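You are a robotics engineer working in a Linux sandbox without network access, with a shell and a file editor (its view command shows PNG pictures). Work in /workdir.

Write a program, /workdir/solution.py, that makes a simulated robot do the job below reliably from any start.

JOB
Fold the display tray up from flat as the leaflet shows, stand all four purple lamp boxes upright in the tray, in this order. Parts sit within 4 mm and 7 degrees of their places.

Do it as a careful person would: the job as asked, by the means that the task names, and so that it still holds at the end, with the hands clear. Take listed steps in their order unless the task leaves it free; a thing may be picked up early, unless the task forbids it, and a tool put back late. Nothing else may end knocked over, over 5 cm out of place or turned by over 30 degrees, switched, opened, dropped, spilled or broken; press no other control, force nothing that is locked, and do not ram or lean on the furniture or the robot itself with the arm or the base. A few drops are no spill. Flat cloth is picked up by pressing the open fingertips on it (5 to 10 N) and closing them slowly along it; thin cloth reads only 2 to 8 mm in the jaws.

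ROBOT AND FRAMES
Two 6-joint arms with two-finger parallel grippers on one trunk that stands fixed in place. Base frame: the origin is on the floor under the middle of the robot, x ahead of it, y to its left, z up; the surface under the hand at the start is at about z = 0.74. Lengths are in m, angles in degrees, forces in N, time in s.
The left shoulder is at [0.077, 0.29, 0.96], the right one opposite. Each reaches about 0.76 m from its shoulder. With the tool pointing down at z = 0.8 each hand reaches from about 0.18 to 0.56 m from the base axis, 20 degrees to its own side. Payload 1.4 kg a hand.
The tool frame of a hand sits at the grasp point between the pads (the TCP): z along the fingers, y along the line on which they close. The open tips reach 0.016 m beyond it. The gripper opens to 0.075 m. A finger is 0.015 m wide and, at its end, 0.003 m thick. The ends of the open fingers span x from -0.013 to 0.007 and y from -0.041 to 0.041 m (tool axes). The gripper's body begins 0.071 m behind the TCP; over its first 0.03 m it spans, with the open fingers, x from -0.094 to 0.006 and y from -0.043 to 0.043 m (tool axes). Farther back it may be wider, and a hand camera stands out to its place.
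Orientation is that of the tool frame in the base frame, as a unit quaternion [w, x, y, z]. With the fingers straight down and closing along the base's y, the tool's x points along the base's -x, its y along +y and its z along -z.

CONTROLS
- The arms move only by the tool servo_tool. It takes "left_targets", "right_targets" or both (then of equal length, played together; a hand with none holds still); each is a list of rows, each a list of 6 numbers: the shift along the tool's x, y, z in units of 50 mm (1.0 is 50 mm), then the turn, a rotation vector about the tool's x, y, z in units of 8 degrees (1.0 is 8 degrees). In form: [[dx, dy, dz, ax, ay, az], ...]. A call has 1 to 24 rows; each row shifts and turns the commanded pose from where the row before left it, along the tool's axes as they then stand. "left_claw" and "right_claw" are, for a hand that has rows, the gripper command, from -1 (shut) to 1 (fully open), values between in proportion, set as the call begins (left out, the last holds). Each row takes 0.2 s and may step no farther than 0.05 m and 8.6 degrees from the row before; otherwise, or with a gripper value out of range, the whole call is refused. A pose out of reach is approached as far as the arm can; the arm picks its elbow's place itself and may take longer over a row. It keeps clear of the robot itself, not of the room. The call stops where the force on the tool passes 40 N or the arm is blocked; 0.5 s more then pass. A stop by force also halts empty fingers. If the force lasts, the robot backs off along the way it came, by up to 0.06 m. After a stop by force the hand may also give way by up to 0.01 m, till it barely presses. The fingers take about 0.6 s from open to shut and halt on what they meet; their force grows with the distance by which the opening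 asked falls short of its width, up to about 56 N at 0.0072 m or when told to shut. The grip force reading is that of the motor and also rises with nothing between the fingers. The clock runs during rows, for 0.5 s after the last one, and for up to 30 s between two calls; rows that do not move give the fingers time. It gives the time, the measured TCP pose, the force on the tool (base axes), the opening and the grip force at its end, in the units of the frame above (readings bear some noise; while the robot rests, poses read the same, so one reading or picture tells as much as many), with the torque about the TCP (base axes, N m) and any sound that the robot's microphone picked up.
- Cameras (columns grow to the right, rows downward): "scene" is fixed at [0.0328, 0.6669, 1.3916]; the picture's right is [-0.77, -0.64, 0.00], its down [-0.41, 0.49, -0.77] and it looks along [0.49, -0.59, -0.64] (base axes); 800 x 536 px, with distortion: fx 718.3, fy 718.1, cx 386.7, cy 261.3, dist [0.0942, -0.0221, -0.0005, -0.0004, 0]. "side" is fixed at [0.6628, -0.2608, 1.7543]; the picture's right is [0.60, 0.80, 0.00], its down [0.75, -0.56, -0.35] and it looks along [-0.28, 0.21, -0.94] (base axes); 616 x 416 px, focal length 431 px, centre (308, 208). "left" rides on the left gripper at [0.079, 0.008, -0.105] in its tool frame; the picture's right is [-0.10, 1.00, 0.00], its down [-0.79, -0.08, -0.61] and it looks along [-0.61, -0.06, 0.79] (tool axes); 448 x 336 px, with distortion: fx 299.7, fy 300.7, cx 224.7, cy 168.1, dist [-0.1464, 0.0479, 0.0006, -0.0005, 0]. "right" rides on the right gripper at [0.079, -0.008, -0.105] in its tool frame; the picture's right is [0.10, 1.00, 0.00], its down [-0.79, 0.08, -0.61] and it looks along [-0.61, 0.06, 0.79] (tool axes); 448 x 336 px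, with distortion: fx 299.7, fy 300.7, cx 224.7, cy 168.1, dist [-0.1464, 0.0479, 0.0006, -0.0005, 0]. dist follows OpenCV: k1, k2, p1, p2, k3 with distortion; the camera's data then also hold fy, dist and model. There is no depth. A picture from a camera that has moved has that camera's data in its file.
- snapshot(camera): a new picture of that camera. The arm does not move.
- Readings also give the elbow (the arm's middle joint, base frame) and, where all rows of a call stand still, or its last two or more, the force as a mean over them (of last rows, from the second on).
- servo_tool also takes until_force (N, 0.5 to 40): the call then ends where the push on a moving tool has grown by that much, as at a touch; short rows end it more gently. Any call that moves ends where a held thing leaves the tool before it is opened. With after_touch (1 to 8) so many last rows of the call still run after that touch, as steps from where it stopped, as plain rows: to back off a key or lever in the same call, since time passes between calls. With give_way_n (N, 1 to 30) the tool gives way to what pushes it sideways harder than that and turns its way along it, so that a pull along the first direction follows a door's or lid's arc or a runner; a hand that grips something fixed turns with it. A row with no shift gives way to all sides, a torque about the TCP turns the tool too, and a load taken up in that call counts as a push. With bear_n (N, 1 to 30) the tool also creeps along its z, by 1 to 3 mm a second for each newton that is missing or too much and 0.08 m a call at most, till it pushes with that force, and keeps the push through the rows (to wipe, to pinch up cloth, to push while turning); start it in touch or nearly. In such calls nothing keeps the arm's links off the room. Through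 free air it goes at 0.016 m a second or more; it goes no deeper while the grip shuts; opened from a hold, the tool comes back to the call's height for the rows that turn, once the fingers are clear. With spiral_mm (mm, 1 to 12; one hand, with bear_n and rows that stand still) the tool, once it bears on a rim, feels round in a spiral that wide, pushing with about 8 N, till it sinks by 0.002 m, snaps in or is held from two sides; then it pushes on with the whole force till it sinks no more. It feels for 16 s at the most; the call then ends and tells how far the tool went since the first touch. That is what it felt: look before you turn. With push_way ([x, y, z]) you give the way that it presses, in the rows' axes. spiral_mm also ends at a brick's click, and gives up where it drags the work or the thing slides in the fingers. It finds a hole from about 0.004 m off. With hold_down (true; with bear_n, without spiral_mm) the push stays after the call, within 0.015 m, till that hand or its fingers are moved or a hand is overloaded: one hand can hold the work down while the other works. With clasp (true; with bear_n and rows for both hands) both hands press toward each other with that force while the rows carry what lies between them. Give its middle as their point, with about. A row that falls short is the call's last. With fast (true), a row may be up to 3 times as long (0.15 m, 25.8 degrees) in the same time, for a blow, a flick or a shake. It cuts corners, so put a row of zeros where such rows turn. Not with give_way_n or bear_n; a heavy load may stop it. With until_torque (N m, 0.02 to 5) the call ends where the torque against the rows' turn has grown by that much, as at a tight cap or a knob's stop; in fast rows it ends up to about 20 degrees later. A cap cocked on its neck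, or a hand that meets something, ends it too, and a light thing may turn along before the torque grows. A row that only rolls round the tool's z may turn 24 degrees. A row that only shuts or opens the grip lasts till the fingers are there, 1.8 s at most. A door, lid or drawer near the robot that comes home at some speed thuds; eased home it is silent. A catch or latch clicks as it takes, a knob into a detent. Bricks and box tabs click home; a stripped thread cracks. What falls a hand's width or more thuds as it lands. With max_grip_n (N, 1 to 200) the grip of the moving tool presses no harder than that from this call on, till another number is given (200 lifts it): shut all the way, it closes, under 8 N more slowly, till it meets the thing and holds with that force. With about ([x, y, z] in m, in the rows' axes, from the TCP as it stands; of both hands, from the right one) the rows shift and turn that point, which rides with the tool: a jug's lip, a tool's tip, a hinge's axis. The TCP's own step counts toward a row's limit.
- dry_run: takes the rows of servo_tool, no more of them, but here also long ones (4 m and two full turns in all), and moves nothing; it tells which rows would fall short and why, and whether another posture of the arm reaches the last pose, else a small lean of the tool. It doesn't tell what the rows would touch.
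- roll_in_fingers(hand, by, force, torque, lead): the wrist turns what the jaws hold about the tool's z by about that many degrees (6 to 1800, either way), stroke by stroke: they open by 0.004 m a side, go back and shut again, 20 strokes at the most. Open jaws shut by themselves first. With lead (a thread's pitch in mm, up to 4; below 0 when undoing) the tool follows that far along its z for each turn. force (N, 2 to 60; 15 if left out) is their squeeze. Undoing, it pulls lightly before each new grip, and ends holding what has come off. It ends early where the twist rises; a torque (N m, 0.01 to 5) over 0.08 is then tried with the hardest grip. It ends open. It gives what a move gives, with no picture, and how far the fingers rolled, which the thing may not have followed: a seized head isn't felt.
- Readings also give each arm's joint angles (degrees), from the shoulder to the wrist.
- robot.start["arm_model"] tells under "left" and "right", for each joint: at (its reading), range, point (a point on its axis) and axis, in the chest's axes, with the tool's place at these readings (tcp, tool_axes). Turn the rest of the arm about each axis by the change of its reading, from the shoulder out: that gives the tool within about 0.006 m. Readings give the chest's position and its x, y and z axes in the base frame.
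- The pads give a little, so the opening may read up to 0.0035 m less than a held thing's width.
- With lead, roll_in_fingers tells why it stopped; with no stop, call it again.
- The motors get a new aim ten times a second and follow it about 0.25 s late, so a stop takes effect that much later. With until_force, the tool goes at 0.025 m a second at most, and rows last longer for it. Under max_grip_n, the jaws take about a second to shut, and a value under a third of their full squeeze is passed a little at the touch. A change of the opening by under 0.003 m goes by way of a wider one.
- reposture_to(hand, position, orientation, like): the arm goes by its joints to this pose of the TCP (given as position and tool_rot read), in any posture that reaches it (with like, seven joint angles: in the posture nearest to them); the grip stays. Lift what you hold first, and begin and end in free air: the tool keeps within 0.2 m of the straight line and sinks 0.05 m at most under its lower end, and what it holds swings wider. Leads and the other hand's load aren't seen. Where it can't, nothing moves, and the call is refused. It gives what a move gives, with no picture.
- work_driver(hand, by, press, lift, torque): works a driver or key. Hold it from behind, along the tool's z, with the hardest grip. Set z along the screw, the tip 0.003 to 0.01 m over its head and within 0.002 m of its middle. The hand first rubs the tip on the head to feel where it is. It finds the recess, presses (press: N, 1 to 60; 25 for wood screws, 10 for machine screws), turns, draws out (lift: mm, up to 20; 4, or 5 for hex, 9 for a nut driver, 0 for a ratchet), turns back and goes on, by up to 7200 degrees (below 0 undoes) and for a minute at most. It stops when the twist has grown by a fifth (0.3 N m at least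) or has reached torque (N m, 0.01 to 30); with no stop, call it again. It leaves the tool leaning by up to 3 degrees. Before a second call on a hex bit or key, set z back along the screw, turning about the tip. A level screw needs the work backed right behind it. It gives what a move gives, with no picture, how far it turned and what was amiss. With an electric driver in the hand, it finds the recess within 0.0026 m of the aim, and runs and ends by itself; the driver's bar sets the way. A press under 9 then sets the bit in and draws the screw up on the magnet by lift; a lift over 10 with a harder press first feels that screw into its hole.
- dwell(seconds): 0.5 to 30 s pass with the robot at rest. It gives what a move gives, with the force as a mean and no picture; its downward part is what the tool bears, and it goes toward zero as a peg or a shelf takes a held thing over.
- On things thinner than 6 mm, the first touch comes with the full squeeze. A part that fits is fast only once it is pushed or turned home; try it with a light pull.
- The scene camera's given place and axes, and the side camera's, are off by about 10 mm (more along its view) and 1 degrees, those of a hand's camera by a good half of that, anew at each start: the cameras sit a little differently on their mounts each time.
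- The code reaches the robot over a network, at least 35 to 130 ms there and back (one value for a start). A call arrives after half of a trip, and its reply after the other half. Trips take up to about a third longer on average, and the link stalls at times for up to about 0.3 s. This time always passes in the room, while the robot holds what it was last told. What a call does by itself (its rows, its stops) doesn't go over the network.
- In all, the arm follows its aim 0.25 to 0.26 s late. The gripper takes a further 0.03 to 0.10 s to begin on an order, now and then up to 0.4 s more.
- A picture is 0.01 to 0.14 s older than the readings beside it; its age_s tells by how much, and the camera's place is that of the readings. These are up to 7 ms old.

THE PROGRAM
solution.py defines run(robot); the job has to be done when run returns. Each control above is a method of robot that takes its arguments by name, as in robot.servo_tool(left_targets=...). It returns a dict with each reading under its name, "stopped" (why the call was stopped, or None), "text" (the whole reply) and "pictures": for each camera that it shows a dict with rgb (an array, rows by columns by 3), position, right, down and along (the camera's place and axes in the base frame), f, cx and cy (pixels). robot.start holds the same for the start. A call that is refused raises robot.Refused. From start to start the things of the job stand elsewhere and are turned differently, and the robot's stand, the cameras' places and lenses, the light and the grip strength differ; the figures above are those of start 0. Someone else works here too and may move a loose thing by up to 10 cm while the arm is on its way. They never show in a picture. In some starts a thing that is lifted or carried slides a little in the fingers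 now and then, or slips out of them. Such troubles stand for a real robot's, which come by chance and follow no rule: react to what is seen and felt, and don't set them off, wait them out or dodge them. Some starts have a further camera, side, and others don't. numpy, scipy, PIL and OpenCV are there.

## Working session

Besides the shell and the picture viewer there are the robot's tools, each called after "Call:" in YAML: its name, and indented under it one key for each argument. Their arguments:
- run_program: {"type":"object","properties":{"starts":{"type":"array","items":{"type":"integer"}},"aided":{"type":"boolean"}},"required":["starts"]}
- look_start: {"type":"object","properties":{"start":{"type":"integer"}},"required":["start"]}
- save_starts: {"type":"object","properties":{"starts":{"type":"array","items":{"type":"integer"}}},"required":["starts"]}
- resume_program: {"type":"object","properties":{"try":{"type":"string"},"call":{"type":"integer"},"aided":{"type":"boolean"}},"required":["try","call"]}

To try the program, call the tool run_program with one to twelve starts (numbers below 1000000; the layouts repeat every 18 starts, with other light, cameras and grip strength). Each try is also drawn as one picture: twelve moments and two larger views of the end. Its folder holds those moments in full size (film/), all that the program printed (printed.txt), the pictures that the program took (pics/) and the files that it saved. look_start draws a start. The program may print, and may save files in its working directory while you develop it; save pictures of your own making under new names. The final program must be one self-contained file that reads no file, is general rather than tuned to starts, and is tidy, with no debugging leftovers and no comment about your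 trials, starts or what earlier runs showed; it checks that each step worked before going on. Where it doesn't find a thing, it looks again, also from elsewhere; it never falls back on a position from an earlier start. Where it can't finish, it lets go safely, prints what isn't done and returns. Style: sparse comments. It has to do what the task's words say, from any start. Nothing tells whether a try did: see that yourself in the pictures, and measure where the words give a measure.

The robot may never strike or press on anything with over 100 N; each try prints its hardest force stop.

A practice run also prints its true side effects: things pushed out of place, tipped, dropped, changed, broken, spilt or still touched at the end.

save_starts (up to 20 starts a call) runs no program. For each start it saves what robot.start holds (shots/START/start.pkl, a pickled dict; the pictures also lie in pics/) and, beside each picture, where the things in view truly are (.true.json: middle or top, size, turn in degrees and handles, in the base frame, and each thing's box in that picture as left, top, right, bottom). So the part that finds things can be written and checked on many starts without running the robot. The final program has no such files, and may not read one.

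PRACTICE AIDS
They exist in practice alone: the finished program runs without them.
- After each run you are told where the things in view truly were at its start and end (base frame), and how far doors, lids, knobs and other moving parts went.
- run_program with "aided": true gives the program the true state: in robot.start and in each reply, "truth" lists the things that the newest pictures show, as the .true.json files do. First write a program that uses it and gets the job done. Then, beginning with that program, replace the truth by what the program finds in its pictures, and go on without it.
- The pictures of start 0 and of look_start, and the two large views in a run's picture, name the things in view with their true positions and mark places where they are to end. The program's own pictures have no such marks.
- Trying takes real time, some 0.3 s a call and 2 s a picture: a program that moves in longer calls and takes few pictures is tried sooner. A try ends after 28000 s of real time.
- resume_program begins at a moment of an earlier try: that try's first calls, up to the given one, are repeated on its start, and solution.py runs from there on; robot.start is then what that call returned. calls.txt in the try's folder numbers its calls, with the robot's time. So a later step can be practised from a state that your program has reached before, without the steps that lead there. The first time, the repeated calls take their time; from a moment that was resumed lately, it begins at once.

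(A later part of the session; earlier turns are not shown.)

```bash
cd /workdir/src && cat s1_arm.py s2_see.py
```

```text
"""Folds the display tray as the leaflet shows, then stands the four lamp boxes in it."""
from collections import Counter, deque
from itertools import product

import cv2
import numpy as np
from scipy.optimize import least_squares
from scipy.spatial.transform import Rotation

TABLE = 0.74
OPEN = 0.075
UP = np.array([0.0, 0.0, 1.0])
TIP = np.array([0.0, 0.0, 0.016])
WRIST = np.array([-0.0442, 0.0, -0.1663])
UPPER_ARM, FOREARM, CUFF, ELBOW_BEND, STRETCH = 0.264, 0.2523, 0.074, 13.76, 0.5145
JOINT_LIMITS = np.array([140, 115, 172, 86.5, 86.5, 116])
STIFFNESS = np.array([80, 80, 80, 10, 10, 10])


class Unfinished(Exception):
    pass


# ---------------------------------------------------------------- geometry

def turn(x=0, y=0, z=0):
    return cv2.Rodrigues(np.radians([x, y, z]))[0]


def angles(R):
    return np.degrees(Rotation.from_matrix(R).as_rotvec())


def down(yaw=0, lean=0):
    """Fingers down, the hand leaning toward its camera's side."""
    return turn(z=yaw) @ np.diag([-1.0, 1, -1]) @ turn(y=-lean)


def length(v):
    return np.linalg.norm(v, axis=-1)


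def above(xy, height):
    return np.array([xy[0], xy[1], TABLE + height])


def placed(points, place):
    """From the frame of a thing at place (x, y, yaw) on the table to the base frame."""
    return points @ turn(z=place[2]).T + above(place, 0)


def local(xy, place):
    return (xy - place[:2]) @ turn(z=place[2])[:2, :2]


def outside(xy, place, half):
    """The distance from a rectangle on the table, below zero inside it."""
    d = np.abs(local(xy, place)) - half
    return length(np.maximum(d, 0)) + np.minimum(d.max(-1), 0)


def bearing(side, xy):
    return np.degrees(np.arctan2(xy[1] - 0.3 * side, xy[0] - 0.06))


def solve(side, pose):
    """The six joint angles for a pose of the tool, and how far the arm must stretch for it."""
    p, R = pose
    w = p + R @ WRIST - [0.06, 0.3 * side, 0.96]
    az = np.arctan2(w[1], w[0])
    out, across = np.array([np.cos(az), np.sin(az), 0]), np.array([-np.sin(az), np.cos(az), 0])
    pitch = np.arctan2(R[:, 2] @ out, -R[2, 2])
    r, h = w @ out - 0.02 - CUFF * np.sin(pitch), w[2] + CUFF * np.cos(pitch)
    a, b, d = UPPER_ARM, FOREARM, np.clip(np.hypot(r, h), 0.05, STRETCH)
    shoulder = np.pi / 2 - np.arctan2(h, r) - np.arccos((a * a + d * d - b * b) / (2 * a * d))
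    elbow = np.pi + np.radians(ELBOW_BEND) - np.arccos((a * a + b * b - d * d) / (2 * a * b))
    x0 = -out * np.cos(pitch) - UP * np.sin(pitch)
    roll = np.arctan2(-x0 @ R[:, 1], x0 @ R[:, 0])
    q = [az, shoulder, elbow, np.pi - pitch - shoulder - elbow, np.arcsin(R[:, 2] @ across), roll]
    return np.degrees(q), np.hypot(r, h)


def slack(side, pose):
    """Roughly how many degrees the arm has to spare in this pose."""
    q, stretch = solve(side, pose)
    return min((STRETCH - stretch) * 400, *(JOINT_LIMITS - np.abs(q)))


def chain(side, q):
    """The tool's pose, and each joint's axis with a point on it."""
    az, shoulder, elbow, wrist, yaw, roll = np.radians(q)
    out, across = np.array([np.cos(az), np.sin(az), 0]), np.array([-np.sin(az), np.cos(az), 0])

    def ray(a):
        return out * np.sin(a) + UP * np.cos(a)

    cuff, ahead = ray(shoulder + elbow + wrist), ray(shoulder + elbow + wrist - np.pi / 2)
    links = [[0.06, 0.3 * side, 0.96], 0.02 * out, UPPER_ARM * ray(shoulder),
             FOREARM * ray(shoulder + elbow - np.radians(ELBOW_BEND)), CUFF * cuff, np.zeros(3)]
    points = np.cumsum(links, axis=0)
    z, y = cuff * np.cos(yaw) + across * np.sin(yaw), across * np.cos(yaw) - cuff * np.sin(yaw)
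    R = np.array([y * np.sin(roll) - ahead * np.cos(roll), y * np.cos(roll) + ahead * np.sin(roll), z]).T
    return (points[-1] - R @ WRIST, R), np.array([UP, across, across, across, ahead, z]), points


def forward(side, q):
    return chain(side, q)[0]


# ---------------------------------------------------------------- moving

class Rig:
    def __init__(self, robot):
        self.robot, self.last, self.clicks = robot, robot.start, 0
        self.hands = self.left, self.right = Hand(self, "left", 1), Hand(self, "right", -1)

    def call(self, control, **args):
        self.last = getattr(self.robot, control)(**args)
        self.clicks += "click" in str(self.last.get("heard", ""))
        trace_reply(self)  #D
        if self.last["stopped"]:
            for hand in self.hands:
                hand.aim, hand.in_step = hand.reading, False

    def play(self, ways, width=None, step=0.04, wait=0, **args):
        """Moves the hands together through their poses; False if they didn't get to the end."""
        rows = {hand: hand.rows(way, step) for hand, way in ways.items()}
        count = max(1, wait + max(map(len, rows.values())))
        for first in range(0, count, 24):
            for hand, own in rows.items():
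                args[hand.name + "_targets"] = (own + [[0.0] * 6] * count)[first:min(first + 24, count)]
                if width is not None:
                    args[hand.name + "_claw"] = float(np.clip(2 * width / OPEN - 1, -1, 1))
            self.call("servo_tool", **args)
            if self.last["stopped"] or any("as far as" in key or "short" in key for key in self.last):
                for hand in rows:
                    hand.aim, hand.in_step = hand.reading, False
                return False
        return True

    def travel(self, goals, height=0.13, **args):
        """Takes the hands through free air, their tips this high on the way."""
        self.play({hand: hand.route(goal, height) for hand, goal in goals.items()}, **args)
        for hand, goal in goals.items():
            if not hand.in_step:
                hand.regain(goal)

    def dwell(self, seconds):
        self.call("dwell", seconds=seconds)


class Hand:
    """One arm. Poses are true ones; the joints' errors found by its camera are taken off each command."""

    def __init__(self, rig, name, side):
        self.rig, self.name, self.side = rig, name, side
        self.errors, self.mount = np.zeros(9), None
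        self.aim, self.in_step = self.reading, False

    @property
    def reading(self):
        w, *v = self.rig.last[self.name + "_tool_rot"]
        return np.array(self.rig.last[self.name + "_position"], float), Rotation.from_quat([*v, w]).as_matrix()

    @property
    def pose(self):
        return forward(self.side, solve(self.side, self.reading)[0] + self.errors[:6])

    @property
    def width(self):
        return self.rig.last[self.name + "_grip_width"]

    @property
    def other(self):
        return self.rig.right if self.side > 0 else self.rig.left

    def command(self, pose):
        q = solve(self.side, pose)[0] - self.errors[:6]
        return forward(self.side, np.clip(q, -JOINT_LIMITS, JOINT_LIMITS))

    def at(self, point, R, force=(0, 0, 0), spot=TIP):
        """The pose to ask for so that this spot of the tool is at the point and pushes with the force."""
        trace_reach(self, point, R, spot)  #D
        q = solve(self.side, (point - R @ spot, R))[0]
        _, axes, pivots = chain(self.side, q)
        return forward(self.side, q + np.degrees(np.cross(axes, point - pivots) @ force / STIFFNESS))

    def rows(self, way, step):
        rows = []
        for goal in way:
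            (p, R), self.aim = self.aim, self.command(goal)
            shift, swing = self.aim[0] - p, angles(R.T @ self.aim[1])
            n = max(1, int(np.ceil(max(length(shift) / step, length(swing) / 8))))
            for _ in range(n):
                rows.append(np.r_[R.T @ shift / n / 0.05, swing / n / 8].tolist())
                R = R @ turn(*swing / n)
        return rows

    def clears_trunk(self, way, margin):
        rows, (p, R) = [], self.aim
        for q, Q in (self.command((point - [margin, 0, 0], rot)) for point, rot in way):
            rows.append(np.r_[R.T @ (q - p) / 0.05, angles(R.T @ Q) / 8].tolist())
            p, R = q, Q
        self.other.rest()
        text = self.rig.robot.dry_run(**{self.name + "_targets": rows})["text"]
        trace_dry(text)  #D
        return "fall short" not in text

    def route(self, goal, height):
        ends = [(p + UP * max(0, TABLE + height - (p + R @ TIP)[2]), R) for p, R in (self.pose, goal)]
        qa, qb = (solve(self.side, end)[0] for end in ends)
        shares = np.linspace(0, 1, 2 + int(np.abs(qb - qa).max() / 22))
        return [(ends[0][0] * (1 - t) + ends[1][0] * t, forward(self.side, qa * (1 - t) + qb * t)[1])
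                for t in shares] + [goal]

    def regain(self, goal):
        """After a stop the commanded pose is only roughly known; a move by joints sets it anew."""
        p, R = self.command(goal)
        x, y, z, w = Rotation.from_matrix(R).as_quat().tolist()
        try:
            self.rig.call("reposture_to", hand=self.name, position=p.tolist(), orientation=[w, x, y, z])
            if not self.rig.last["stopped"]:
                self.aim, self.in_step = (p, R), True
        except self.rig.robot.Refused:
            trace("REFUSED reposture", self.name, p)  #D
            self.go(goal)

    def go(self, *way, **args):
        return self.rig.play({self: way}, **args)

    def travel(self, goal, height=0.13, **args):
        self.rig.travel({self: goal}, height, **args)

    def rest(self):
        goal = np.array([0.28, 0.36 * self.side, TABLE + 0.22]), down(-45 * self.side)
        if length(self.pose[0] - goal[0]) > 0.03:
            self.travel(goal)

    def view(self):
        return View(self.rig.robot.snapshot(camera=self.name)["pictures"][self.name], self)


class Work:
    """A hand in the tray's frame, which is mirrored for the right hand so that +y is its own end."""

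    def __init__(self, hand, place):
        self.hand, self.origin = hand, above(place, 0)
        self.mirror = np.diag([1.0, hand.side, 1.0])
        self.axes = turn(z=place[2]) @ self.mirror

    def at(self, point, R, force=(0, 0, 0), spot=TIP):
        return self.hand.at(self.origin + self.axes @ point, self.axes @ R @ self.mirror,
                            self.axes @ force, self.mirror @ spot)

    def point(self, spot=TIP):
        p, R = self.hand.pose
        return self.axes.T @ (p + R @ self.mirror @ spot - self.origin)

    def rot(self):
        return self.axes.T @ self.hand.pose[1] @ self.mirror

    def load(self):
        last, name = self.hand.rig.last, self.hand.name
        force = last.get(name + "_mean force", last[name + "_wrist_force"])
        return self.axes.T @ force, self.hand.side * self.axes.T @ last[name + "_moment"]


# ---------------------------------------------------------------- pictures

FINGER_END = np.array([0.007, 0.0, 0.016])


class View:
    """An undistorted picture of a hand camera, with what its colours stand for."""

    def __init__(self, picture, hand):
        rgb, pad = np.asarray(picture["rgb"]), 20
        h, w = rgb.shape[:2]
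        self.focal = np.array([picture["f"], picture.get("fy", picture["f"])], np.float32)
        self.centre = np.array([picture["cx"] + pad, picture["cy"] + pad], np.float32)
        before, after = (np.vstack([np.c_[np.diag(self.focal), self.centre - d], UP]) for d in (pad, 0))
        u, v = cv2.initUndistortRectifyMap(before, np.array(picture.get("dist", [0] * 5), float), None, after,
                                           (w + 2 * pad, h + 2 * pad), cv2.CV_32FC1)
        valid = (u > 0.5) & (u < w - 1.5) & (v > 0.5) & (v < h - 1.5)
        rgb = cv2.remap(rgb, u, v, cv2.INTER_LINEAR, borderMode=cv2.BORDER_REPLICATE).astype(np.float32)
        r, g, b = cv2.split(cv2.GaussianBlur(rgb, (0, 0), 0.7))
        self.valid, self.red, self.light, self.tint = valid.astype(np.float32), r, g, g - r
        self.green = (g - r) / (g + r + 12)
        self.table = self.valid * (self.green > 0.18) * (g > 70)
        self.purple = self.valid * (b > 1.15 * (g + 8)) * (r > 0.85 * g)
        self.card = self.valid * (self.green < 0.12) * (g > 75) * (1 - self.purple) - self.table
        self.yellow = self.valid * (b < 0.55 * r) * (r > 0.6 * g) * (r > 40)
        p, R = hand.reading
        self.hand, self.q = hand, solve(hand.side, (p, R))[0]
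        axes = Rotation.from_matrix(np.array([picture["right"], picture["down"], picture["along"]]).T).as_matrix()
        self.given_mount = R.T @ (picture["position"] - p), R.T @ axes
        self.settle()

    def camera(self, errors):
        p, R = forward(self.hand.side, self.q + errors[:6])
        place, axes = self.hand.mount or self.given_mount
        tilt = turn(*errors[6:])
        return p + R @ (FINGER_END + tilt @ (place - FINGER_END)), R @ tilt @ axes

    def settle(self):
        self.p, self.R = self.camera(self.hand.errors)

    def pixel(self, seen):
        return seen[..., :2] / np.maximum(seen[..., 2:], 0.02) * self.focal + self.centre

    def project(self, points, camera=None):
        p, R = camera or (self.p, self.R)
        return self.pixel((points - p) @ R)

    def at(self, image, points):
        return sample(image, self.project(points))

    def meet(self, pixel, height):
        """Where the pixel's ray is this high above the table."""
        ray = self.R @ [*(pixel - self.centre) / self.focal, 1]
        return self.p + ray * (TABLE + height - self.p[2]) / ray[2]

    def search(self, image, points, weights, place, span, step, turns):
        """The place near the given one at which a thing's weighted points score best in the image."""
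        nx, ny = np.round(np.broadcast_to(span, 2) / step).astype(int)
        shifts = step * np.array(list(product(range(-nx, nx + 1), range(-ny, ny + 1), [0])), float)
        moved, best = (shifts @ self.R).astype(np.float32), (-np.inf, place)
        for d in turns:
            seen = ((placed(points, place + UP * d) - self.p) @ self.R).astype(np.float32)
            scores = sample(image, self.pixel(seen + moved[:, None])) @ weights
            if scores.max() > best[0]:
                best = scores.max(), place + shifts[scores.argmax()] + UP * d
        return best

    def edges(self, at, normal, reach):
        """Where, along each normal, card gives way to green."""
        steps = np.arange(-reach - 4, reach + 4.5, 0.5)
        line, side = at[:, None] + steps[:, None] * normal[:, None], normal[:, None, ::-1] * (1, -1)
        tint, red, green, valid = (sum(sample(image, line + d * side) for d in (-1.5, 0, 1.5)) / 3
                                   for image in (self.tint, self.red, self.green, self.valid))
        rise = tint[:, 10:-6] - tint[:, 6:-10]
        good = ((green[:, 14:-2] > 0.14) & (green[:, 2:-14] < 0.55 * green[:, 14:-2])
                & (np.maximum(red[:, :-16], red[:, 4:-12]) > red[:, 14:-2] + 30)
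                & (valid[:, :-16] + valid[:, 16:] > 1.99))
        a, b, c = rise[:, :-2], rise[:, 1:-1], rise[:, 2:]
        score = b * (good[:, 1:-1] & (b >= a) & (b > c) & (b > 12)) * (1 - 0.6 * np.abs(steps[9:-9]) / reach)
        best = np.arange(len(at)), score.argmax(1)
        return score[best] > 0, steps[9:-9][best[1]] + (0.25 * (a - c) / np.minimum(a - 2 * b + c, -1e-6))[best]


def sample(image, uv):
    flat = np.atleast_2d(uv[..., 0]).astype(np.float32), np.atleast_2d(uv[..., 1]).astype(np.float32)
    return cv2.remap(image, *flat, cv2.INTER_LINEAR).reshape(uv.shape[:-1])


def find_mount(views):
    """Where the camera truly sits on the hand, from the open fingertips: they are dark in all pictures."""
    light = np.max([np.minimum(v.light / np.percentile(v.light, 60), 1) for v in views], axis=0)
    view, (place, axes) = views[0], views[0].given_mount
    tips, found = FINGER_END + np.outer([-1, 1], [0, OPEN / 2 + 0.0015, 0]), []
    for u, v in np.round(view.project(tips, (place, axes))).astype(int):
        patch = cv2.resize(light[v - 50:v + 70, u - 50:u + 50], None, fx=4, fy=4)
        dark = patch < (np.percentile(patch, 4) + np.median(patch[:40])) / 2
        count, labels, stats, _ = cv2.connectedComponentsWithStats(dark.astype(np.uint8))
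        if count < 2 or stats[1:, 4].max() < 500:
            return None
        rows, cols = np.nonzero(labels == 1 + stats[1:, 4].argmax())
        top = np.sort(rows)[30]
        found.append([u - 50 + (cols[rows < top + 16].mean() - 1.5) / 4, v - 50 + (top - 1.5) / 4])

    def mount(x):
        return place + x[:3] / 1000, axes @ turn(z=x[3])

    x = least_squares(lambda x: np.r_[(view.project(tips, mount(x)) - found).ravel(), x[3] * 0.8], np.zeros(4)).x
    trace("mount", view.hand.name, x)  #D
    return mount(x) if length(x[:3]) < 40 else None


# ---------------------------------------------------------------- the tray

CARD, CREASE, WALL_EDGE = 0.003, 0.0466, 0.0994
EAR_HINGE, END, EAR_END, FLAP_EDGE = 0.1224, 0.1257, 0.1647, 0.237
FRONT, BACK = -1, 1


def panels():
    """Each panel: its parent, a point and the axis of its crease, and its outline on the flat blank."""
    def band(x0, y0, x1, y1):
        return np.array([(x0, y0), (x1, y1), (-x1, y1), (-x0, y0)])

    wall = np.array([(CREASE, -EAR_HINGE), (WALL_EDGE, -EAR_HINGE), (WALL_EDGE, EAR_HINGE), (CREASE, EAR_HINGE)])
    ear = np.array([(0.0495, EAR_HINGE), (0.0969, EAR_HINGE), (0.0969, 0.1389),
                    (0.0816, EAR_END), (0.0535, EAR_END), (0.0495, 0.1595)])
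    table = {("floor",): (None, (0, 0), (0, 0), band(CREASE, -END, CREASE, END))}
    for k in (FRONT, BACK):
        table["wall", k] = ("floor",), (k * CREASE, 0), (0, -k), wall * (k, 1)
        for j in (1, -1):
            table["ear", k, j] = ("wall", k), (0, j * EAR_HINGE), (j, 0), ear * (k, j)
    for j in (1, -1):
        table["outer", j] = ("floor",), (0, j * END), (j, 0), band(0.0479, END, 0.0479, 0.1795) * (1, j)
        table["top", j] = ("outer", j), (0, j * 0.1788), (j, 0), band(0.0436, 0.1788, 0.0436, 0.1857) * (1, j)
        table["inner", j] = ("top", j), (0, j * 0.1857), (j, 0), band(0.0436, 0.1857, 0.0407, FLAP_EDGE) * (1, j)
    return table


class Shape:
    """The tray as thin prisms on hinges, with points along all their edges."""

    def __init__(self):
        self.panels = panels()
        self.names = list(self.panels)
        self.planes, edges = [], []
        for n, (*_, ring) in enumerate(self.panels.values()):
            planes = [(0, 0, -1, 0), (0, 0, 1, CARD)]
            for a, b in zip(ring, np.roll(ring, -1, axis=0)):
                along, count = (b - a) / length(b - a), int(length(b - a) / 0.005)
                out = along[::-1] * (1, -1)
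                out *= np.sign(out @ (a - ring.mean(axis=0)))
                planes.append((*out, 0, out @ a))
                edges += [(n, *(a + (b - a) * (i + 0.5) / count), z, *along, 0)
                          for i in range(count) for z in (0, CARD)]
            self.planes.append(np.array(planes))
        edges = np.array(edges)
        self.owner, self.spots, self.ways = edges[:, 0].astype(int), edges[:, 1:4], edges[:, 4:]

    def frames(self, folds):
        frames = {None: (np.eye(3), np.zeros(3))}
        for (name, (parent, point, axis, _)), angle in zip(self.panels.items(), [0, *folds]):
            (R, t), hinge, c = frames[parent], turn(*np.multiply(axis, angle)), np.array([*point, CARD / 2])
            frames[name] = R @ hinge, t + R @ (c - hinge @ c)
        return (np.array([frames[name][i] for name in self.names]) for i in (0, 1))

    def points(self, folds, which=slice(None)):
        """The edge points, and the way that their edges run."""
        R, t = (part[self.owner[which]] for part in self.frames(folds))
        return np.einsum("nij,nj->ni", R, self.spots[which]) + t, np.einsum("nij,nj->ni", R, self.ways[which])

    def cast(self, folds, eye, through):
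        """Which panel's bare card each ray meets first; -1 for the table and the long walls' green print."""
        nearest, met = np.full(len(through), np.inf), np.full(len(through), -1)
        for n, (R, t, planes) in enumerate(zip(*self.frames(folds), self.planes)):
            closing = (through - eye) @ R @ planes[:, :3].T + 1e-12
            far = (planes[:, 3] - planes[:, :3] @ R.T @ (eye - t)) / closing
            entry = np.where(closing < 0, far, -np.inf)
            first = entry.max(axis=1)
            hit = (first < np.where(closing > 0, far, np.inf).min(axis=1)) & (first < nearest) & (first > 0)
            printed = (entry.argmax(axis=1) == 0) & (self.names[n][0] == "wall")
            nearest[hit], met[hit] = first[hit], np.where(printed, -1, n)[hit]
        return met

    def outline(self, folds, eye):
        """The edge points that show against green from the eye, and their outward normals."""
        points, ways = self.points(folds)
        normals = np.cross(ways, points - eye)
        normals /= length(normals)[:, None]
        a, b = (self.cast(folds, eye, points + d * normals) for d in (0.0004, -0.0004))
        which = np.nonzero((a == self.owner) & (b < 0) | (b == self.owner) & (a < 0))[0]
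        normals = normals[which] * np.where(a[which] < 0, 1, -1)[:, None]
        clear = self.cast(folds, eye, points[which] + 0.004 * normals) < 0
        return which[clear], points[which[clear]], normals[clear]


class Tray:
    """What is known of the tray's place and creases. The arms' errors are estimated along with them."""
    PLACE, FOLDS = slice(18, 21), slice(21, None)

    def __init__(self, hands):
        self.shape = Shape()
        self.state = np.zeros(33)
        self.doubt = np.diag(np.array([0.9, 0.8, 0.9, 2.5, 2.5, 2.5, 0.5, 0.6, 0.5] * 2 + [0.1, 0.1, 20] + [0.3] * 12) ** 2)
        self.slots = {hand: np.arange(9) + 9 * i for i, hand in enumerate(hands)}

    @property
    def place(self):
        return self.state[self.PLACE].copy()

    def index(self, name):
        return 20 + self.shape.names.index(name)

    def angle(self, *name):
        return self.state[self.index(name)]

    def expect(self, name, angle, spread=5):
        i = self.index(name)
        self.doubt[i] = self.doubt[:, i] = 0
        self.state[i], self.doubt[i, i] = angle, spread ** 2

    def touched(self, spread=0.01):
        self.doubt[self.PLACE, self.PLACE] += np.diag(np.square([spread, spread, spread * 300]))

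    def eye(self, view, place):
        return (view.p - above(place, 0)) @ turn(z=place[2])

    def match(self, view, state, span, step, turns, eye=None):
        """The place near that of the state at which the outline has card inside it and green outside."""
        place = state[self.PLACE]
        _, points, normals = self.shape.outline(state[self.FOLDS], self.eye(view, place) if eye is None else eye)
        every = 3 if step > 0.006 else 1
        points, normals = points[::every], normals[::every] * 0.8 * step
        weights = np.repeat([every, -every], len(points)).astype(np.float32)
        return view.search(view.card, np.vstack([points - normals, points + normals]), weights, place, span, step, turns)

    def discover(self, view):
        state = self.state.copy()
        state[self.PLACE] = 0.46, 0, 0
        return self.match(view, state, (0.2, 0.32), 0.012, np.arange(-90, 90, 6), eye=5 * UP)

    def observe(self, view, choices=(), span=0.13):
        """Takes in a picture; False if the tray doesn't show in it. Choices are ways in which creases may stand."""
        guess, trials = self.state.copy(), []
        guess[self.PLACE] = self.match(view, guess, span, 0.009, np.arange(-6, 7) * 4)[1]
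        for folds in choices:
            guess[list(map(self.index, folds))] = list(folds.values())
            trials.append((*self.match(view, guess, 0.01, 0.004, (-2, 0, 2)), folds))
        if trials:
            trace("choices", [(int(s), *f.values()) for s, _, f in trials if len(trials) < 10])  #D
            _, guess[self.PLACE], folds = max(trials, key=lambda trial: trial[0])
            for name, angle in folds.items():
                guess[self.index(name)] = angle
                self.expect(name, angle)
        guess[self.PLACE] = self.match(view, guess, 0.009, 0.003, np.arange(-3, 4))[1]
        own = self.slots[view.hand]
        self.doubt[own[:6], own[:6]] += np.square([0.05, 0.08, 0.08, 0.2, 0.2, 0.2])
        for moved in (0.001, 0.05):
            self.touched(moved)
            state, doubt, surprise, hits, share = self.fit(view, guess)
            if surprise < 20:
                break
        trace_fit(self, view, state, surprise, hits, share, moved)  #D
        if hits < 40 or share < 0.55 or surprise > 60:
            return False
        self.state, self.doubt = state, doubt
        for hand, slots in self.slots.items():
            hand.errors = state[slots]
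        view.settle()
        return True

    def fit(self, view, state):
        """An iterated Kalman step that lays the outline on the edges in the picture."""
        own, root = self.slots[view.hand], np.linalg.cholesky(self.doubt)
        nudges = np.diag(np.r_[[0.01] * 18, 1e-5, 1e-5, [0.01] * 13])
        for reach in (10, 6, 4, 3):
            camera, place = view.camera(state[own]), state[self.PLACE]
            which, points, normals = self.shape.outline(state[self.FOLDS], self.eye(view, place))
            at = view.project(placed(points, place), camera)
            way = view.project(placed(points + 1e-4 * self.shape.points(state[self.FOLDS], which)[1], place), camera) - at
            normal = way[:, ::-1] * (1, -1) / length(way)[:, None]
            normal *= np.sign((normal * (view.project(placed(points + 1e-3 * normals, place), camera) - at)).sum(1))[:, None]
            found, shift = view.edges(at, normal, reach)
            if found.sum() < 20:
                return state, self.doubt, 0, 0, 0
            shown = (np.abs(sample(view.card, at + 4 * normal)) > 0.9) & (np.abs(sample(view.card, at - 4 * normal)) > 0.9)
            which, normal = which[found], normal[found]
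            goal = (at[found] * normal).sum(1) + shift[found] - 0.4

            def miss(x):
                edge = placed(self.shape.points(x[self.FOLDS], which)[0], x[self.PLACE])
                return (view.project(edge, view.camera(x[own])) * normal).sum(1) - goal

            left, slopes = miss(state), np.zeros((len(which), len(state)))
            for i in (*own, *range(18, len(state))):
                slopes[:, i] = (miss(state + nudges[i]) - left) / nudges[i, i]
            prior, slopes, residual = left + slopes @ (self.state - state), slopes @ root, left
            for _ in range(6):
                weights = 0.4 / (1 + (5 * residual / reach) ** 2) / max(1, reach / 4) ** 2
                inverse = np.linalg.inv(slopes.T * weights @ slopes + np.eye(len(state)))
                change = -inverse @ (slopes.T * weights @ prior)
                residual = prior + slopes @ change
            state = self.state + root @ change
        hits = np.abs(residual) < 1.5
        view.debug = at, shown, found, residual  #D
        return state, root @ inverse @ root.T, change @ change, hits.sum(), hits[shown[found]].sum() / max(1, shown.sum())
```

```bash
cd /workdir/src && cat s3_room.py s4_fold.py
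```

```text
# ---------------------------------------------------------------- the table and the boxes

SIDE, TALL, BULB, GRIP_DEPTH = 0.054, 0.097, 0.062, 0.018
INNER_END, RIM = 0.1173, 0.056
HULL = np.array([(x, y, z) for x, z in ((0, 0.016), (-0.094, -0.071), (-0.09, -0.17), (0.1, -0.105))
                 for y in (-0.045, 0, 0.045)])
CELL = 0.005
GRID = np.stack(np.meshgrid(np.arange(0.1, 0.8, CELL), np.arange(-0.7, 0.7, CELL), indexing="ij"), axis=-1)


def level(xy, height):
    return np.concatenate([xy, np.full_like(xy[..., :1], TABLE + height)], axis=-1)


def cell(image, xy):
    return sample(np.float32(image), ((xy - GRID[0, 0]) / CELL)[..., ::-1])


def locate_boxes(views, count, known=()):
    """Roughly where boxes stand: columns that show purple in some pictures and green in none."""
    purple, found = [view.purple.copy() for view in views], list(known)
    block = np.array(list(product((-0.045, 0.045), (-0.045, 0.045), (-0.005, TALL + 0.015))))
    columns = [[view.project(level(GRID, z)) for z in (0.012, 0.035, 0.06, 0.085)] for view in views]
    shown = sum(sample(np.abs(view.card) + view.purple, uv) for view, own in zip(views, columns) for uv in own)
    against = sum(sample(view.table + 0.3 * (view.card > 0), uv) for view, own in zip(views, columns) for uv in own)
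    while len(found) < len(known) + count:
        for (view, mask), box in product(zip(views, purple), found):
            corners = placed(block, box)
            if ((corners - view.p) @ view.R)[:, 2].min() > 0.03:
                cv2.fillConvexPoly(mask, cv2.convexHull(view.project(corners).astype(np.int32)), 0)
        votes = sum(sample(mask, uv) for mask, own in zip(purple, columns) for uv in own)
        score = cv2.blur(np.float32((votes - against) / (shown + 3)), (7, 7))
        trace("box score %.2f" % score.max(), GRID.reshape(-1, 2)[score.argmax()])  #D
        if score.max() < 0.1:
            break
        found.append(np.r_[GRID.reshape(-1, 2)[score.argmax()], 0])
    return found[len(known):]


def find_face(view, near, span, height=TALL, half=(SIDE / 2, SIDE / 2), turns=np.arange(0, 90, 7.5)):
    """A box's upper face, a purple patch of known size: how well it shows (0 to 1), and its place."""
    ring = np.array([p for t in np.linspace(-0.85, 0.85, 10) for s in (-1, 1) for p in ((t, s), (s, t))])
    weights = np.repeat(np.float32([1, -1]) / len(ring), len(ring))

    def points(margin):
        return np.vstack([np.c_[ring * np.add(half, d), np.full(len(ring), height)] for d in (-margin, margin)])

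    score, near = view.search(view.purple, points(0.003), weights, near, span, 0.003, turns)
    soft = cv2.GaussianBlur(view.purple, (0, 0), 1.5)
    return score, view.search(soft, points(0.0015), weights, near, 0.004, 0.0007, np.arange(-6, 6.1, 1.5))[1]


def find_bulb(view, near, reach):
    """The pixel at the middle of the yellow bulb printed on a box's side, if that shows within reach."""
    _, _, stats, middles = cv2.connectedComponentsWithStats(np.uint8(view.yellow))
    return next((at for at, area in zip(middles[1:], stats[1:, 4]) if area > 600 and length(at - near) < reach), None)


def grip_pose(box, yaw, lean, lift=0.0, back=0.0):
    """The hand on an upright box, or drawn back from it along the fingers.

    Fingers that point back serve for boxes close to the trunk, and so take them by the far edge."""
    R, beyond = down(yaw, lean), turn(z=yaw) @ [0.016 * (lean < 0), 0, 0]
    return above(box, TALL - GRIP_DEPTH + lift) + beyond - back * R[:, 2], R


def grip_slack(side, xy, yaw, lean):
    return min(slack(side, grip_pose(xy, yaw, lean, lift=0.012)), slack(side, grip_pose(xy, yaw, lean, back=0.06)))


class Bench:
    """Where the table has been seen free, and where the boxes stand: loose ones, and those in the tray."""

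    def __init__(self, tray):
        self.tray, self.seen, self.boxes, self.filled = tray, np.zeros(GRID.shape[:2], bool), [], []
        self.leaflet = None

    def in_tray(self, along):
        return np.r_[placed(np.array([0, along, 0]), self.tray.place)[:2], self.tray.place[2]]

    def stowed(self):
        return [self.in_tray(along) for along in self.filled]

    def slot(self, side):
        """Where along the tray a box from this side is let down, and where it is then slid to."""
        stops = sorted([-INNER_END - SIDE / 2, *self.filled, INNER_END + SIDE / 2])
        low, high = max(zip(stops, stops[1:]), key=lambda gap: gap[1] - gap[0])
        tight = high - SIDE if side > 0 else low + SIDE
        play = min(0.011, (high - low) / 2 - SIDE)
        return tight - side * play, tight - side * (play if len(self.filled) == 3 else 0.001)

    def note(self, view):
        self.seen |= (view.at(view.table, level(GRID, 0)) > 0.9) & (length(GRID - view.p[:2]) < 0.55)

    def front_edge(self):
        middle = self.seen[:, np.abs(GRID[0, :, 1]) < 0.25].mean(axis=1)
        return GRID[np.argmax(middle > 0.4 * middle.max()), 0, 0]

    def free(self):
        free = self.seen | (outside(GRID, self.tray.place, (WALL_EDGE, FLAP_EDGE)) < 0.015)
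        for box in self.boxes:
            free |= length(GRID - box[:2]) < 0.045
        return cv2.morphologyEx(np.uint8(free), cv2.MORPH_CLOSE, np.ones((5, 5)))

    def room(self):
        """How far each cell is from anything that is not table: its edges, the leaflet, what is still unseen."""
        return cv2.distanceTransform(np.pad(self.free(), 1), cv2.DIST_L2, 5)[1:-1, 1:-1] * CELL

    def find_leaflet(self):
        """For each y, the x at which the leaflet's stand begins."""
        covered = (1 - self.free()) * (GRID[..., 0] > 0.45) * (np.abs(GRID[..., 1]) < 0.42)
        covered = cv2.dilate(cv2.morphologyEx(covered, cv2.MORPH_OPEN, np.ones((9, 13))), np.ones((1, 7)))
        self.leaflet = np.where(covered, GRID[..., 0], 2).min(axis=0)

    def leaflet_gap(self, pose):
        """How far the hand stays from the leaflet, which leans back."""
        x, y, z = (pose[0] + HULL @ pose[1].T).T
        return (np.interp(y, GRID[0, :, 1], self.leaflet) + 0.3 * (z - TABLE) - x).min()

    def distance(self, xy, but=None):
        others = [box for box in self.boxes if box is not but] + self.stowed()
        return np.min([length(xy - box[:2]) for box in others], axis=0)

    def crowding(self, box, xy, yaw, lean):
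        """How far the hand would reach into other boxes or the leaflet."""
        p, R = grip_pose(xy, yaw, lean)
        parts = [(p + R @ [x, y, 0], 0.008) for x in (-0.015, 0.005) for y in (-0.046, 0.046)]
        for spot, size in (([0.079, 0, -0.105], 0.03), ([-0.07, 0.02, -0.095], 0.035), ([-0.07, -0.02, -0.095], 0.035)):
            parts += [(p + R @ spot, size)] * int((p + R @ spot)[2] < TABLE + TALL + size)
        return max(0, 0.01 - self.leaflet_gap((p, R)),
                   *(0.038 + size - self.distance(point[:2], box) for point, size in parts))

    def lane(self, box, goal):
        """A way for a carried box, straight or by one turning point, no higher than it need be: rows of x, y, lift."""
        vias = np.vstack([(box[:2] + goal) / 2, GRID[::6, ::6].reshape(-1, 2)])
        t = np.linspace(0, 1, 16)[:, None, None]
        lanes = np.concatenate([box[:2] + t * (vias - box[:2]), vias + t[1:] * (goal - vias)])
        rim = RIM if self.tray.angle("wall", FRONT) > 45 else 0
        lifts = np.maximum((self.distance(lanes, box) < 0.088) * (TALL + 0.006),
                           (outside(lanes, self.tray.place, (CREASE, END)) < 0.06) * rim)
        astray = np.maximum(0, 0.045 - cell(self.room(), lanes)).mean(axis=0)
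        best = np.argmin(length(vias - box[:2]) + length(vias - goal) + 4 * lifts.max(axis=0) + 100 * astray)
        lifts = np.lib.stride_tricks.sliding_window_view(np.pad(lifts[:, best], 1), 3).max(axis=1)
        return np.c_[lanes[:, best], lifts + 0.016]


class Carrier:
    """One hand taking up one upright box, and carrying it."""

    def __init__(self, box, hand, yaw, lean):
        self.box, self.hand, self.yaw, self.lean = box, hand, yaw, lean
        self.offset, self.trim, self.sight = np.zeros(3), np.zeros(3), None

    def pose(self, xy, yaw, lift):
        p, R = grip_pose(xy, yaw, self.lean, lift)
        return p + turn(z=yaw) @ self.offset + self.trim, R

    def position(self, height=0.0):
        """Where the held box's axis is, this far above its foot."""
        (p, R), (q, Q) = self.hand.pose, grip_pose((0, 0), 0, self.lean)
        return p + R @ Q.T @ (above((0, 0), height) - q - self.offset)

    def holds(self):
        return abs(self.hand.width - SIDE) < 0.006

    def take(self):
        hand, goal = self.hand, grip_pose(self.box, self.yaw, self.lean)
        hand.go(goal, step=0.015, wait=1)
        trace("down", ((hand.pose[0] - goal[0]) * 1000).round(1))  #D
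        if length(hand.pose[0] - goal[0]) < 0.014:
            hand.go(width=0, wait=3, max_grip_n=25)
            view, face = hand.view(), turn(z=self.yaw) @ [-SIDE / 2, 0, 0]
            self.sight = find_bulb(view, view.project(above(self.box, BULB) + face), 50)
            if self.sight is not None:
                self.box[:2] = (view.meet(self.sight, BULB) - face)[:2]
            trace_box(None, "took %s" % self.sight, self.box, hand.width)  #D
            if self.holds() and (self.sight is not None or self.lean < 0):
                self.offset = turn(z=-self.yaw) @ (hand.pose[0] - grip_pose(self.box, self.yaw, self.lean)[0])
                return True
        self.leave()
        return False

    def steady(self):
        """Whether the box still sits in the fingers as it was taken."""
        view = self.hand.view()  #D
        trace_box(None, "steady %s %s" % (self.sight, find_bulb(view, self.sight, 70)), np.r_[self.position(TALL / 2)[:2], self.yaw], "z %.3f" % self.position(TALL / 2)[2])  #D
        return self.holds() and find_bulb(self.hand.view(), self.sight, 7) is not None

    def carry(self, lane, yaw):
        """The box's place is kept up to date in case it gets away."""
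        way = [self.pose(row, heading, row[2]) for row, heading in zip(lane, np.linspace(self.yaw, yaw, len(lane)))]
        keep = [0, *(i for i in range(1, len(lane) - 1) if i % 3 == 0 or np.ptp(lane[i - 1:i + 2, 2])), -1]
        done = self.hand.go(*[way[i] for i in keep], step=0.025, wait=1)
        self.box[:], self.yaw = (*self.position()[:2], yaw), yaw
        return done and self.holds()

    def reach(self, xy, lift):
        """A slow move, of which the soft arm's miss is taken off the next; False if something is in the way."""
        done = self.hand.go(self.pose(xy, self.yaw, lift), step=0.01, wait=1)
        miss = above(xy, lift) - self.position()
        self.trim[:2] = np.clip(self.trim[:2] + 0.8 * miss[:2], -0.008, 0.008)
        self.box[:2] = self.position()[:2]
        trace_box(None, "reach %.3f" % lift, self.box, (miss * 1000).round(1))  #D
        return done and self.holds() and miss[2] > -0.008

    def set_down(self, xy, floor=0.0):
        if self.holds():
            self.hand.go(self.pose(xy, self.yaw, floor + 0.008), step=0.02)
            self.reach(xy, floor - 0.004)
        self.leave()

    def leave(self):
        self.hand.go(width=OPEN, wait=3, max_grip_n=200)
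        p, R = self.hand.pose
        self.hand.go((p - 0.06 * R[:, 2] + 0.015 * UP, R), step=0.02, wait=1)


# ---------------------------------------------------------------- folding

def blank_sides(start, goal):
    """For each end of the blank, the side from which it must be pushed."""
    ahead, spin = local(goal[:2], np.r_[start[:2], (start[2] + goal[2]) / 2])[0], np.radians(goal[2] - start[2])
    return {side: BACK if ahead < side * spin * 0.075 else FRONT for side in (1, -1)}


def push_blank(rig, bench, start, goal):
    """Slides the blank with a fingertip in a notch at each end, between flap and ear."""
    sides, sideways, rots = blank_sides(start, goal), local(goal[:2], start)[1], {}

    def notch(hand, place, gap=0.0):
        finger = np.abs(turn(z=place[2]).T @ rots.get(hand, down()))[:2, :2] @ [0.0075, 0.003]
        x, y = np.array([0.047, EAR_END + 0.006 * (sideways * hand.side > 0)]) + finger + gap
        return placed(np.array([x * sides[hand.side], y * hand.side, 0]), place)

    def stage(place, force, gap=0.0, lift=0.0, sliding=0.0):
        poses = {}
        for hand in rig.hands:
            way = notch(hand, goal) - notch(hand, start)
            push = force * (sliding * way / max(length(way), 0.02) - UP)
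            poses[hand] = hand.at(notch(hand, place, gap) + lift * UP + lag[hand], rots[hand], push)
        return poses

    def play(*stages, **args):
        rig.play({hand: [poses[hand] for poses in stages] for hand in rig.hands}, **args)

    def ease(hand, R):
        poses = [(notch(hand, place, 0.008) - R @ TIP, R) for place in (start, goal)]
        return min(4, *(min(slack(hand.side, (p + 0.03 * UP, R)), 150 * bench.leaflet_gap((p, R))) for p, R in poses))

    lag = {hand: np.zeros(3) for hand in rig.hands}
    for hand in rig.hands:
        yaw = bearing(hand.side, (notch(hand, start) + notch(hand, goal)) / 2)
        rots[hand] = max((down(yaw, lean) for lean in range(0, 55, 5)), key=lambda R: ease(hand, R))
    rig.travel(stage(start, 0, 0.008, 0.02), width=0, max_grip_n=200)
    play(stage(start, 0, 0.008), stage(start, 4, 0.008), step=0.008)
    trace_drag(rig, {hand: notch(hand, start, 0.008) for hand in rig.hands}, [angles(R @ down().T) for R in rots.values()], sides)  #D
    play(*[stage(place, 4, sliding=0.7) for place in np.linspace(start, goal, 6)], step=0.012, wait=1)
    trace_drag(rig, {hand: notch(hand, goal) for hand in rig.hands})  #D
    for hand in rig.hands:
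        p, R = hand.pose
        lag[hand] = np.clip(notch(hand, goal) - p - R @ TIP, -0.02, 0.02) * [1, 1, 0]
    play(stage(goal, 4, sliding=0.7), wait=1)
    trace_drag(rig, {hand: notch(hand, goal) for hand in rig.hands})  #D
    lag = {hand: np.zeros(3) for hand in rig.hands}
    play(stage(goal, 2, 0.004), stage(goal, 0, 0.008, 0.015), stage(goal, 0, 0.008, 0.09), step=0.02)


class LongWall:
    """Raises the front or the back wall with the left hand."""
    ALONG = 0.09

    def __init__(self, hand, k):
        self.hand, self.k, self.work, self.missed = hand, k, None, False
        self.insets = deque((0.0012, 0.0032, -0.001, 0.005))
        self.crease, self.slant = np.array([k * CREASE, self.ALONG, CARD / 2]), 25 if k == FRONT else 10

    def rot(self, lean):
        return turn(y=-self.k * lean) @ down(-90, self.slant)

    def lean(self):
        return -self.k * angles(self.work.rot() @ self.rot(0).T)[1]

    def inner_tip(self, width):
        return TIP + [0.004, -self.k * (width / 2 + 0.001), 0]

    def raise_from(self, place, angle):
        flat, self.missed = angle < 11 or (self.missed and angle < 25), False
        self.work, self.slant = Work(self.hand, place), 5 if flat else 25 if self.k == FRONT else 10
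        if flat:
            self.break_crease()
        elif angle < 55:
            self.scoop()
        else:
            self.overfold(angle)
        self.hand.go(self.work.at(self.work.point() + 0.06 * UP, self.work.rot()))

    def break_crease(self):
        """One fingertip pins the floor while the other catches the wall's edge, and the hand rocks it up."""
        hand, work, lean = self.hand, self.work, -2.0
        middle = np.array([self.k * (0.069 - self.insets[0]) + 0.001, self.ALONG, 0.002])

        def press(*forces, **args):
            hand.go(*[work.at(middle, self.rot(lean), -f * UP) for f in forces], **args)

        def rock(force, *leans, **args):
            hand.go(*[work.at(root, self.rot(lean + a), -force * UP, tip) for a in leans], **args)

        hand.travel(work.at(middle + 0.02 * UP, self.rot(lean)), 0.09, width=OPEN, max_grip_n=200)
        press(3, step=0.008)
        middle[:2] = work.point()[:2]
        press(8, 13, 18, 23)
        trace_work(work, "land", "lean %.1f" % self.lean())  #D
        # Pressed down, the soft wrist gives way toward the lean at which both tips bear.
        for _ in range(2):
            lean = self.lean() + 0.4
            press(23)
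        press(23, wait=3, width=0, max_grip_n=10)
        trace_work(work, "sq", "cmd %.1f lean %.1f" % (lean, self.lean()))  #D
        tip = self.inner_tip(hand.width)
        root = np.r_[work.point(tip)[:2], 0.002]
        for grip, leans in ((10, [3]), (15, [3, 7]), (21, [7, 13, 19]), (21, [26, 32])):
            if hand.width > 0.044:
                rock(26, *leans, width=0, max_grip_n=grip)
                trace_work(work, "rock", grip, leans)  #D
                if grip == 15 and hand.width < 0.058:
                    self.insets.rotate(-1)
        if hand.width > 0.044:
            hand.rig.dwell(3)
            trace_work(work, "rocked")  #D
            rock(12, 24, 16)
        hand.go(work.at(root + 0.004 * UP, self.rot(self.lean()), spot=tip), width=OPEN, wait=1, max_grip_n=200)

    def scoop(self):
        """The inner fingertip holds the floor down while the outer one closes under the wall."""
        hand, work, R = self.hand, self.work, self.rot(-2)
        tip, foot = self.inner_tip(0.072), self.crease + [-self.k * 0.011, 0, 0.001]
        hand.travel(work.at(foot + 0.012 * UP, R, spot=tip), 0.09, width=0.072, max_grip_n=200)
        hand.go(work.at(foot + 0.004 * UP, R, spot=tip), *[work.at(foot, R, -f * UP, tip) for f in (3, 6)])
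        trace_work(work, "land")  #D
        hand.go(width=0, wait=3)
        trace_work(work, "close")  #D
        self.missed = hand.width < 0.001
        if not self.missed:
            start, crease, flat = self.lean(), self.crease.copy(), hand.width < 0.004
            if flat:
                crease[0] = work.point()[0]
            spot = TIP + work.rot().T @ (crease - work.point())
            top = 43 if flat else start + 38
            self.swing(crease, spot, start, top, start if flat else top - 18, 3 * flat)
        hand.go(width=0.072, wait=2)

    def overfold(self, angle):
        """Card springs back, so the wall is held well past upright for a while."""
        hand, work, start = self.hand, self.work, 0.5
        out = max(0.012, 0.053 * np.cos(np.radians(angle)))
        grip = np.array([self.k * (CREASE + out / 2), self.ALONG, 0.022])
        hand.travel(work.at(grip, self.rot(start)), 0.09, width=out + 0.03, max_grip_n=200)
        hand.go(work.at([self.k * 0.048, *grip[1:]], self.rot(start)), width=0, wait=2)
        trace_work(work, "close")  #D
        if hand.width > 0.001:
            spot = TIP + work.rot().T @ ((self.crease - work.point()) * [0, 1, 1])
            self.swing(self.crease, spot, start, start + (55 if self.k == FRONT else 46), start, 20)
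        hand.go(width=0.04, wait=2)

    def swing(self, crease, spot, start, top, end, seconds):
        hand, work = self.hand, self.work
        most = 10 if seconds > 10 else 6
        hand.go(*[work.at(crease, self.rot(a), -min(most, 3 + 2 * i) * UP, spot)
                  for i, a in enumerate(np.linspace(start, top, 8))], wait=1)
        if seconds:
            hand.rig.dwell(seconds)
        trace_work(work, "held", "lean %.1f" % self.lean())  #D
        hand.go(*[work.at(crease, self.rot(a), -3 * UP, spot) for a in np.linspace(top, end, 2 + int((top - end) / 8))[1:]])


class Holder:
    """A hand that grips a long wall, keeps it upright and holds the tray down by it."""
    R = down(-90, 20)

    def __init__(self, work, k):
        self.hand, self.k, self.work, self.pressed = work.hand, k, work, False
        self.grip = np.array([k * CREASE, 0.035, 0.018])

    def take(self, press):
        hand, work = self.hand, self.work
        hand.travel(work.at(self.grip + [self.k * 0.008, 0, 0], self.R), 0.1, width=0.06, max_grip_n=200)
        hand.go(work.at(self.grip, self.R), width=0, wait=2)
        self.grip[2] = work.point()[2]
        if not self.holds():
            return False
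        if press:
            hand.go(*self.pressing())
        self.pressed = press
        trace_work(work, "hold")  #D
        return True

    def shift(self, goal):
        start = np.r_[self.work.origin[:2], angles(self.work.axes @ self.work.mirror)[2]]
        way = [Work(self.hand, place).at(self.grip + 0.002 * UP, self.R) for place in np.linspace(start, goal, 5)]
        self.hand.go(*way, step=0.012, wait=1)
        self.work = Work(self.hand, goal)

    def holds(self):
        return 0.001 < self.hand.width < 0.005

    def pressing(self):
        return [self.work.at(self.grip, self.R, -f * UP) for f in (0, 7, 14, 20)]

    def about(self, pivot, swing, force):
        return self.work.at(pivot, swing @ self.R, force * UP, TIP + self.R.T @ (pivot - self.grip))

    def tip_up(self):
        """Lifts the tray's other end."""
        self.hand.go(*self.pressing()[::-1], self.about(np.array([self.grip[0], END, 0]), turn(x=-8), 2), step=0.01)
        trace_work(self.work, "tilt")  #D

    def release(self, lean=14):
        """Leans the wall in before letting go, so that it springs back to upright."""
        hand, work = self.hand, self.work
        if self.holds():
            crease = np.r_[self.grip[:2], CARD / 2]
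            hand.go(*self.pressing()[:0:-1] * self.pressed, self.about(crease, turn(y=-self.k * lean), -5),
                    work.at(self.grip, self.R, -2 * UP))
        hand.go(width=0.045, wait=1)
        hand.go(work.at(self.grip + [0, 0.03, 0.1], self.R))
        trace_work(work, "released")  #D


def sweep_ear(work, k):
    """The shut fingers push an ear round its crease, past square."""
    hand, R, spot = work.hand, down(-90, 35), TIP - [0.011, 0, 0]

    def at(angle, force=0.0, z=0.027, gap=0.0):
        c, s = np.cos(np.radians(angle)), np.sin(np.radians(angle))
        push, touch = np.array([-k * c, -s, 0]), np.array([k * (0.047 - 0.027 * s), EAR_HINGE + 0.027 * c, z])
        return work.at(touch - (abs(c) * 0.009 + s * 0.003 + 0.002 + gap) * push, R, force * push, spot)

    hand.travel(at(0, gap=0.018), 0.09, width=0, max_grip_n=200)
    hand.go(*[at(a, 1.5 + a / 60) for a in (0, 20, 40, 60, 80, 100, 120, 135, 149)], step=0.012)
    hand.rig.dwell(15)
    trace_work(work, "ear held")  #D
    hand.go(*[at(a) for a in (130, 110, 85, 65)], at(65, z=0.085, gap=0.01), step=0.02)


class EndWall:
    """Rolls an end flap over the ears till its tab clicks into the floor."""
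    X = -0.005
    FOLDS = (90, 85, 95), (51, 40, 70), (48, 45, 15), (25, 25, 10), (2, 33, 2), (5, 3, 3)

    def __init__(self, work):
        self.work, self.hand, self.rig = work, work.hand, work.hand.rig

    def at(self, y, z, lean=0, force=(0, 0), finger=0.0):
        return self.work.at([self.X, y, z], turn(x=-lean) @ down(), [0, *force], TIP + [0, finger, 0])

    def roll(self, holder, bent):
        """With the tray tipped up the shut fingers get under the flap; they raise it and fold it inward.

        A flap that is already bent farther out is lifted close to its root."""
        hand, (radius, overlap) = self.hand, (0.045, 0) if bent else (0.114, 0.028)

        def under(angle, lean, force):
            a, e = np.radians([angle, 110 - lean])
            y, z = radius * np.array([np.cos(a), np.sin(a)]) - overlap * np.array([np.cos(e), np.sin(e)])
            return self.at(END + 0.002 + y, CARD / 2 + z, lean, force * np.array([-np.sin(a + 0.6), np.cos(a + 0.6)]))

        hand.travel(self.at(0.26, 0.09, 25), width=0, max_grip_n=200)
        hand.go(self.at(0.26, 0.014, 45))
        holder.tip_up()
        hand.go(self.at(0.17 if bent else 0.222, 0.014, 45), step=0.02)
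        self.rig.play({hand: [under(24, 45, 1), under(28, 45, 1), under(32, 44, 1.5), under(36, 42, 1.5)],
                       holder.hand: holder.pressing()}, step=0.015)
        trace_work(self.work, "lift")  #D
        hand.go(under(48, 34, 2), under(60, 24, 2), under(72, 12, 2), step=0.015)
        trace_work(self.work, "raise")  #D
        hand.go(self.at(0.14, 0.088, 0, (-2, 0), -0.025), width=0.05, step=0.015)
        for y, z, *force in ((0.115, 0.088, -3, 0), (0.097, 0.078, -3, -2), (0.086, 0.062, -2, -3), (0.085, 0.045, 0, -4)):
            hand.go(self.at(y, z, 0, force, -0.025), step=0.01)
            trace_work(self.work, "roll")  #D

    def roll_again(self):
        """The outer finger pushes a wall that has sprung back upright, and the inner one folds it down."""
        self.hand.travel(self.at(0.205, 0.07, 45, finger=0.025), width=0.05, max_grip_n=200)
        for y, z, lean, *force in ((0.2, 0.025, 45, 0, 0), (0.155, 0.026, 45, -1, 0), (0.131, 0.035, 45, -3, 0),
                                   (0.132, 0.042, 22, -3, -2), (0.135, 0.045, 0, 0, -4)):
            self.hand.go(self.at(y, z, lean, force, 0.025), step=0.012)
            trace_work(self.work, "again")  #D

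    def lock(self):
        hand, clicks = self.hand, self.rig.clicks
        for y, z, width in ((0.113, 0.028, 0.034), (0.12, 0.02, 0.022)):
            hand.go(self.at(y, z, 0, (0, -4)), width=width, step=0.01)
            trace_work(self.work, "tuck")  #D
        if self.work.point()[2] < 0.045:
            for width in (0.013, 0.006):
                hand.go(self.at(0.12, 0.026, 0, (0, -2)), width=width, wait=3)
            trace_work(self.work, "clamp")  #D
            for _ in range(6):
                if self.rig.clicks == clicks and hand.width > 0.007:
                    self.stroke(clicks)
        hand.go(width=0.04, wait=2, max_grip_n=200)
        hand.go(self.at(0.12, 0.1))
        trace_work(self.work, "off")  #D

    def stroke(self, clicks):
        """Gripping lightly, the fingers slide down the outer wall and draw the inner one into its slot."""
        hand, rig = self.hand, self.rig
        hand.go(self.at(0.12, 0.032), width=0.013, wait=2, max_grip_n=200)
        hand.go(width=0, wait=3, max_grip_n=7)
        trace_work(self.work, "light", rig.last[hand.name + "_gripper_force"])  #D
        if rig.last[hand.name + "_gripper_force"] < 24:
            for force in (20, 27, 33):
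                if rig.clicks == clicks and self.work.point()[2] > 0.014:
                    hand.go(self.at(0.12, 0.026, 0, (0, -force)), wait=1)
                    trace_work(self.work, "drag", force, rig.last[hand.name + "_gripper_force"])  #D
            hand.go(self.at(0.12, 0.018, 0, (0, -2)))


def seat_top(work):
    hand, R, spot = work.hand, down(-90), TIP - [0.003, 0, 0]
    hand.travel(work.at([0, 0.122, 0.066], R, spot=spot), 0.09, width=0, max_grip_n=200)
    hand.go(*[work.at([0, 0.122, 0.055], R, -f * UP, spot) for f in (0, 4, 8, 14, 20, 26)], step=0.008, wait=3)
    trace_work(work, "seat")  #D
    hand.go(work.at([0, 0.122, 0.09], R, spot=spot), step=0.02)
```

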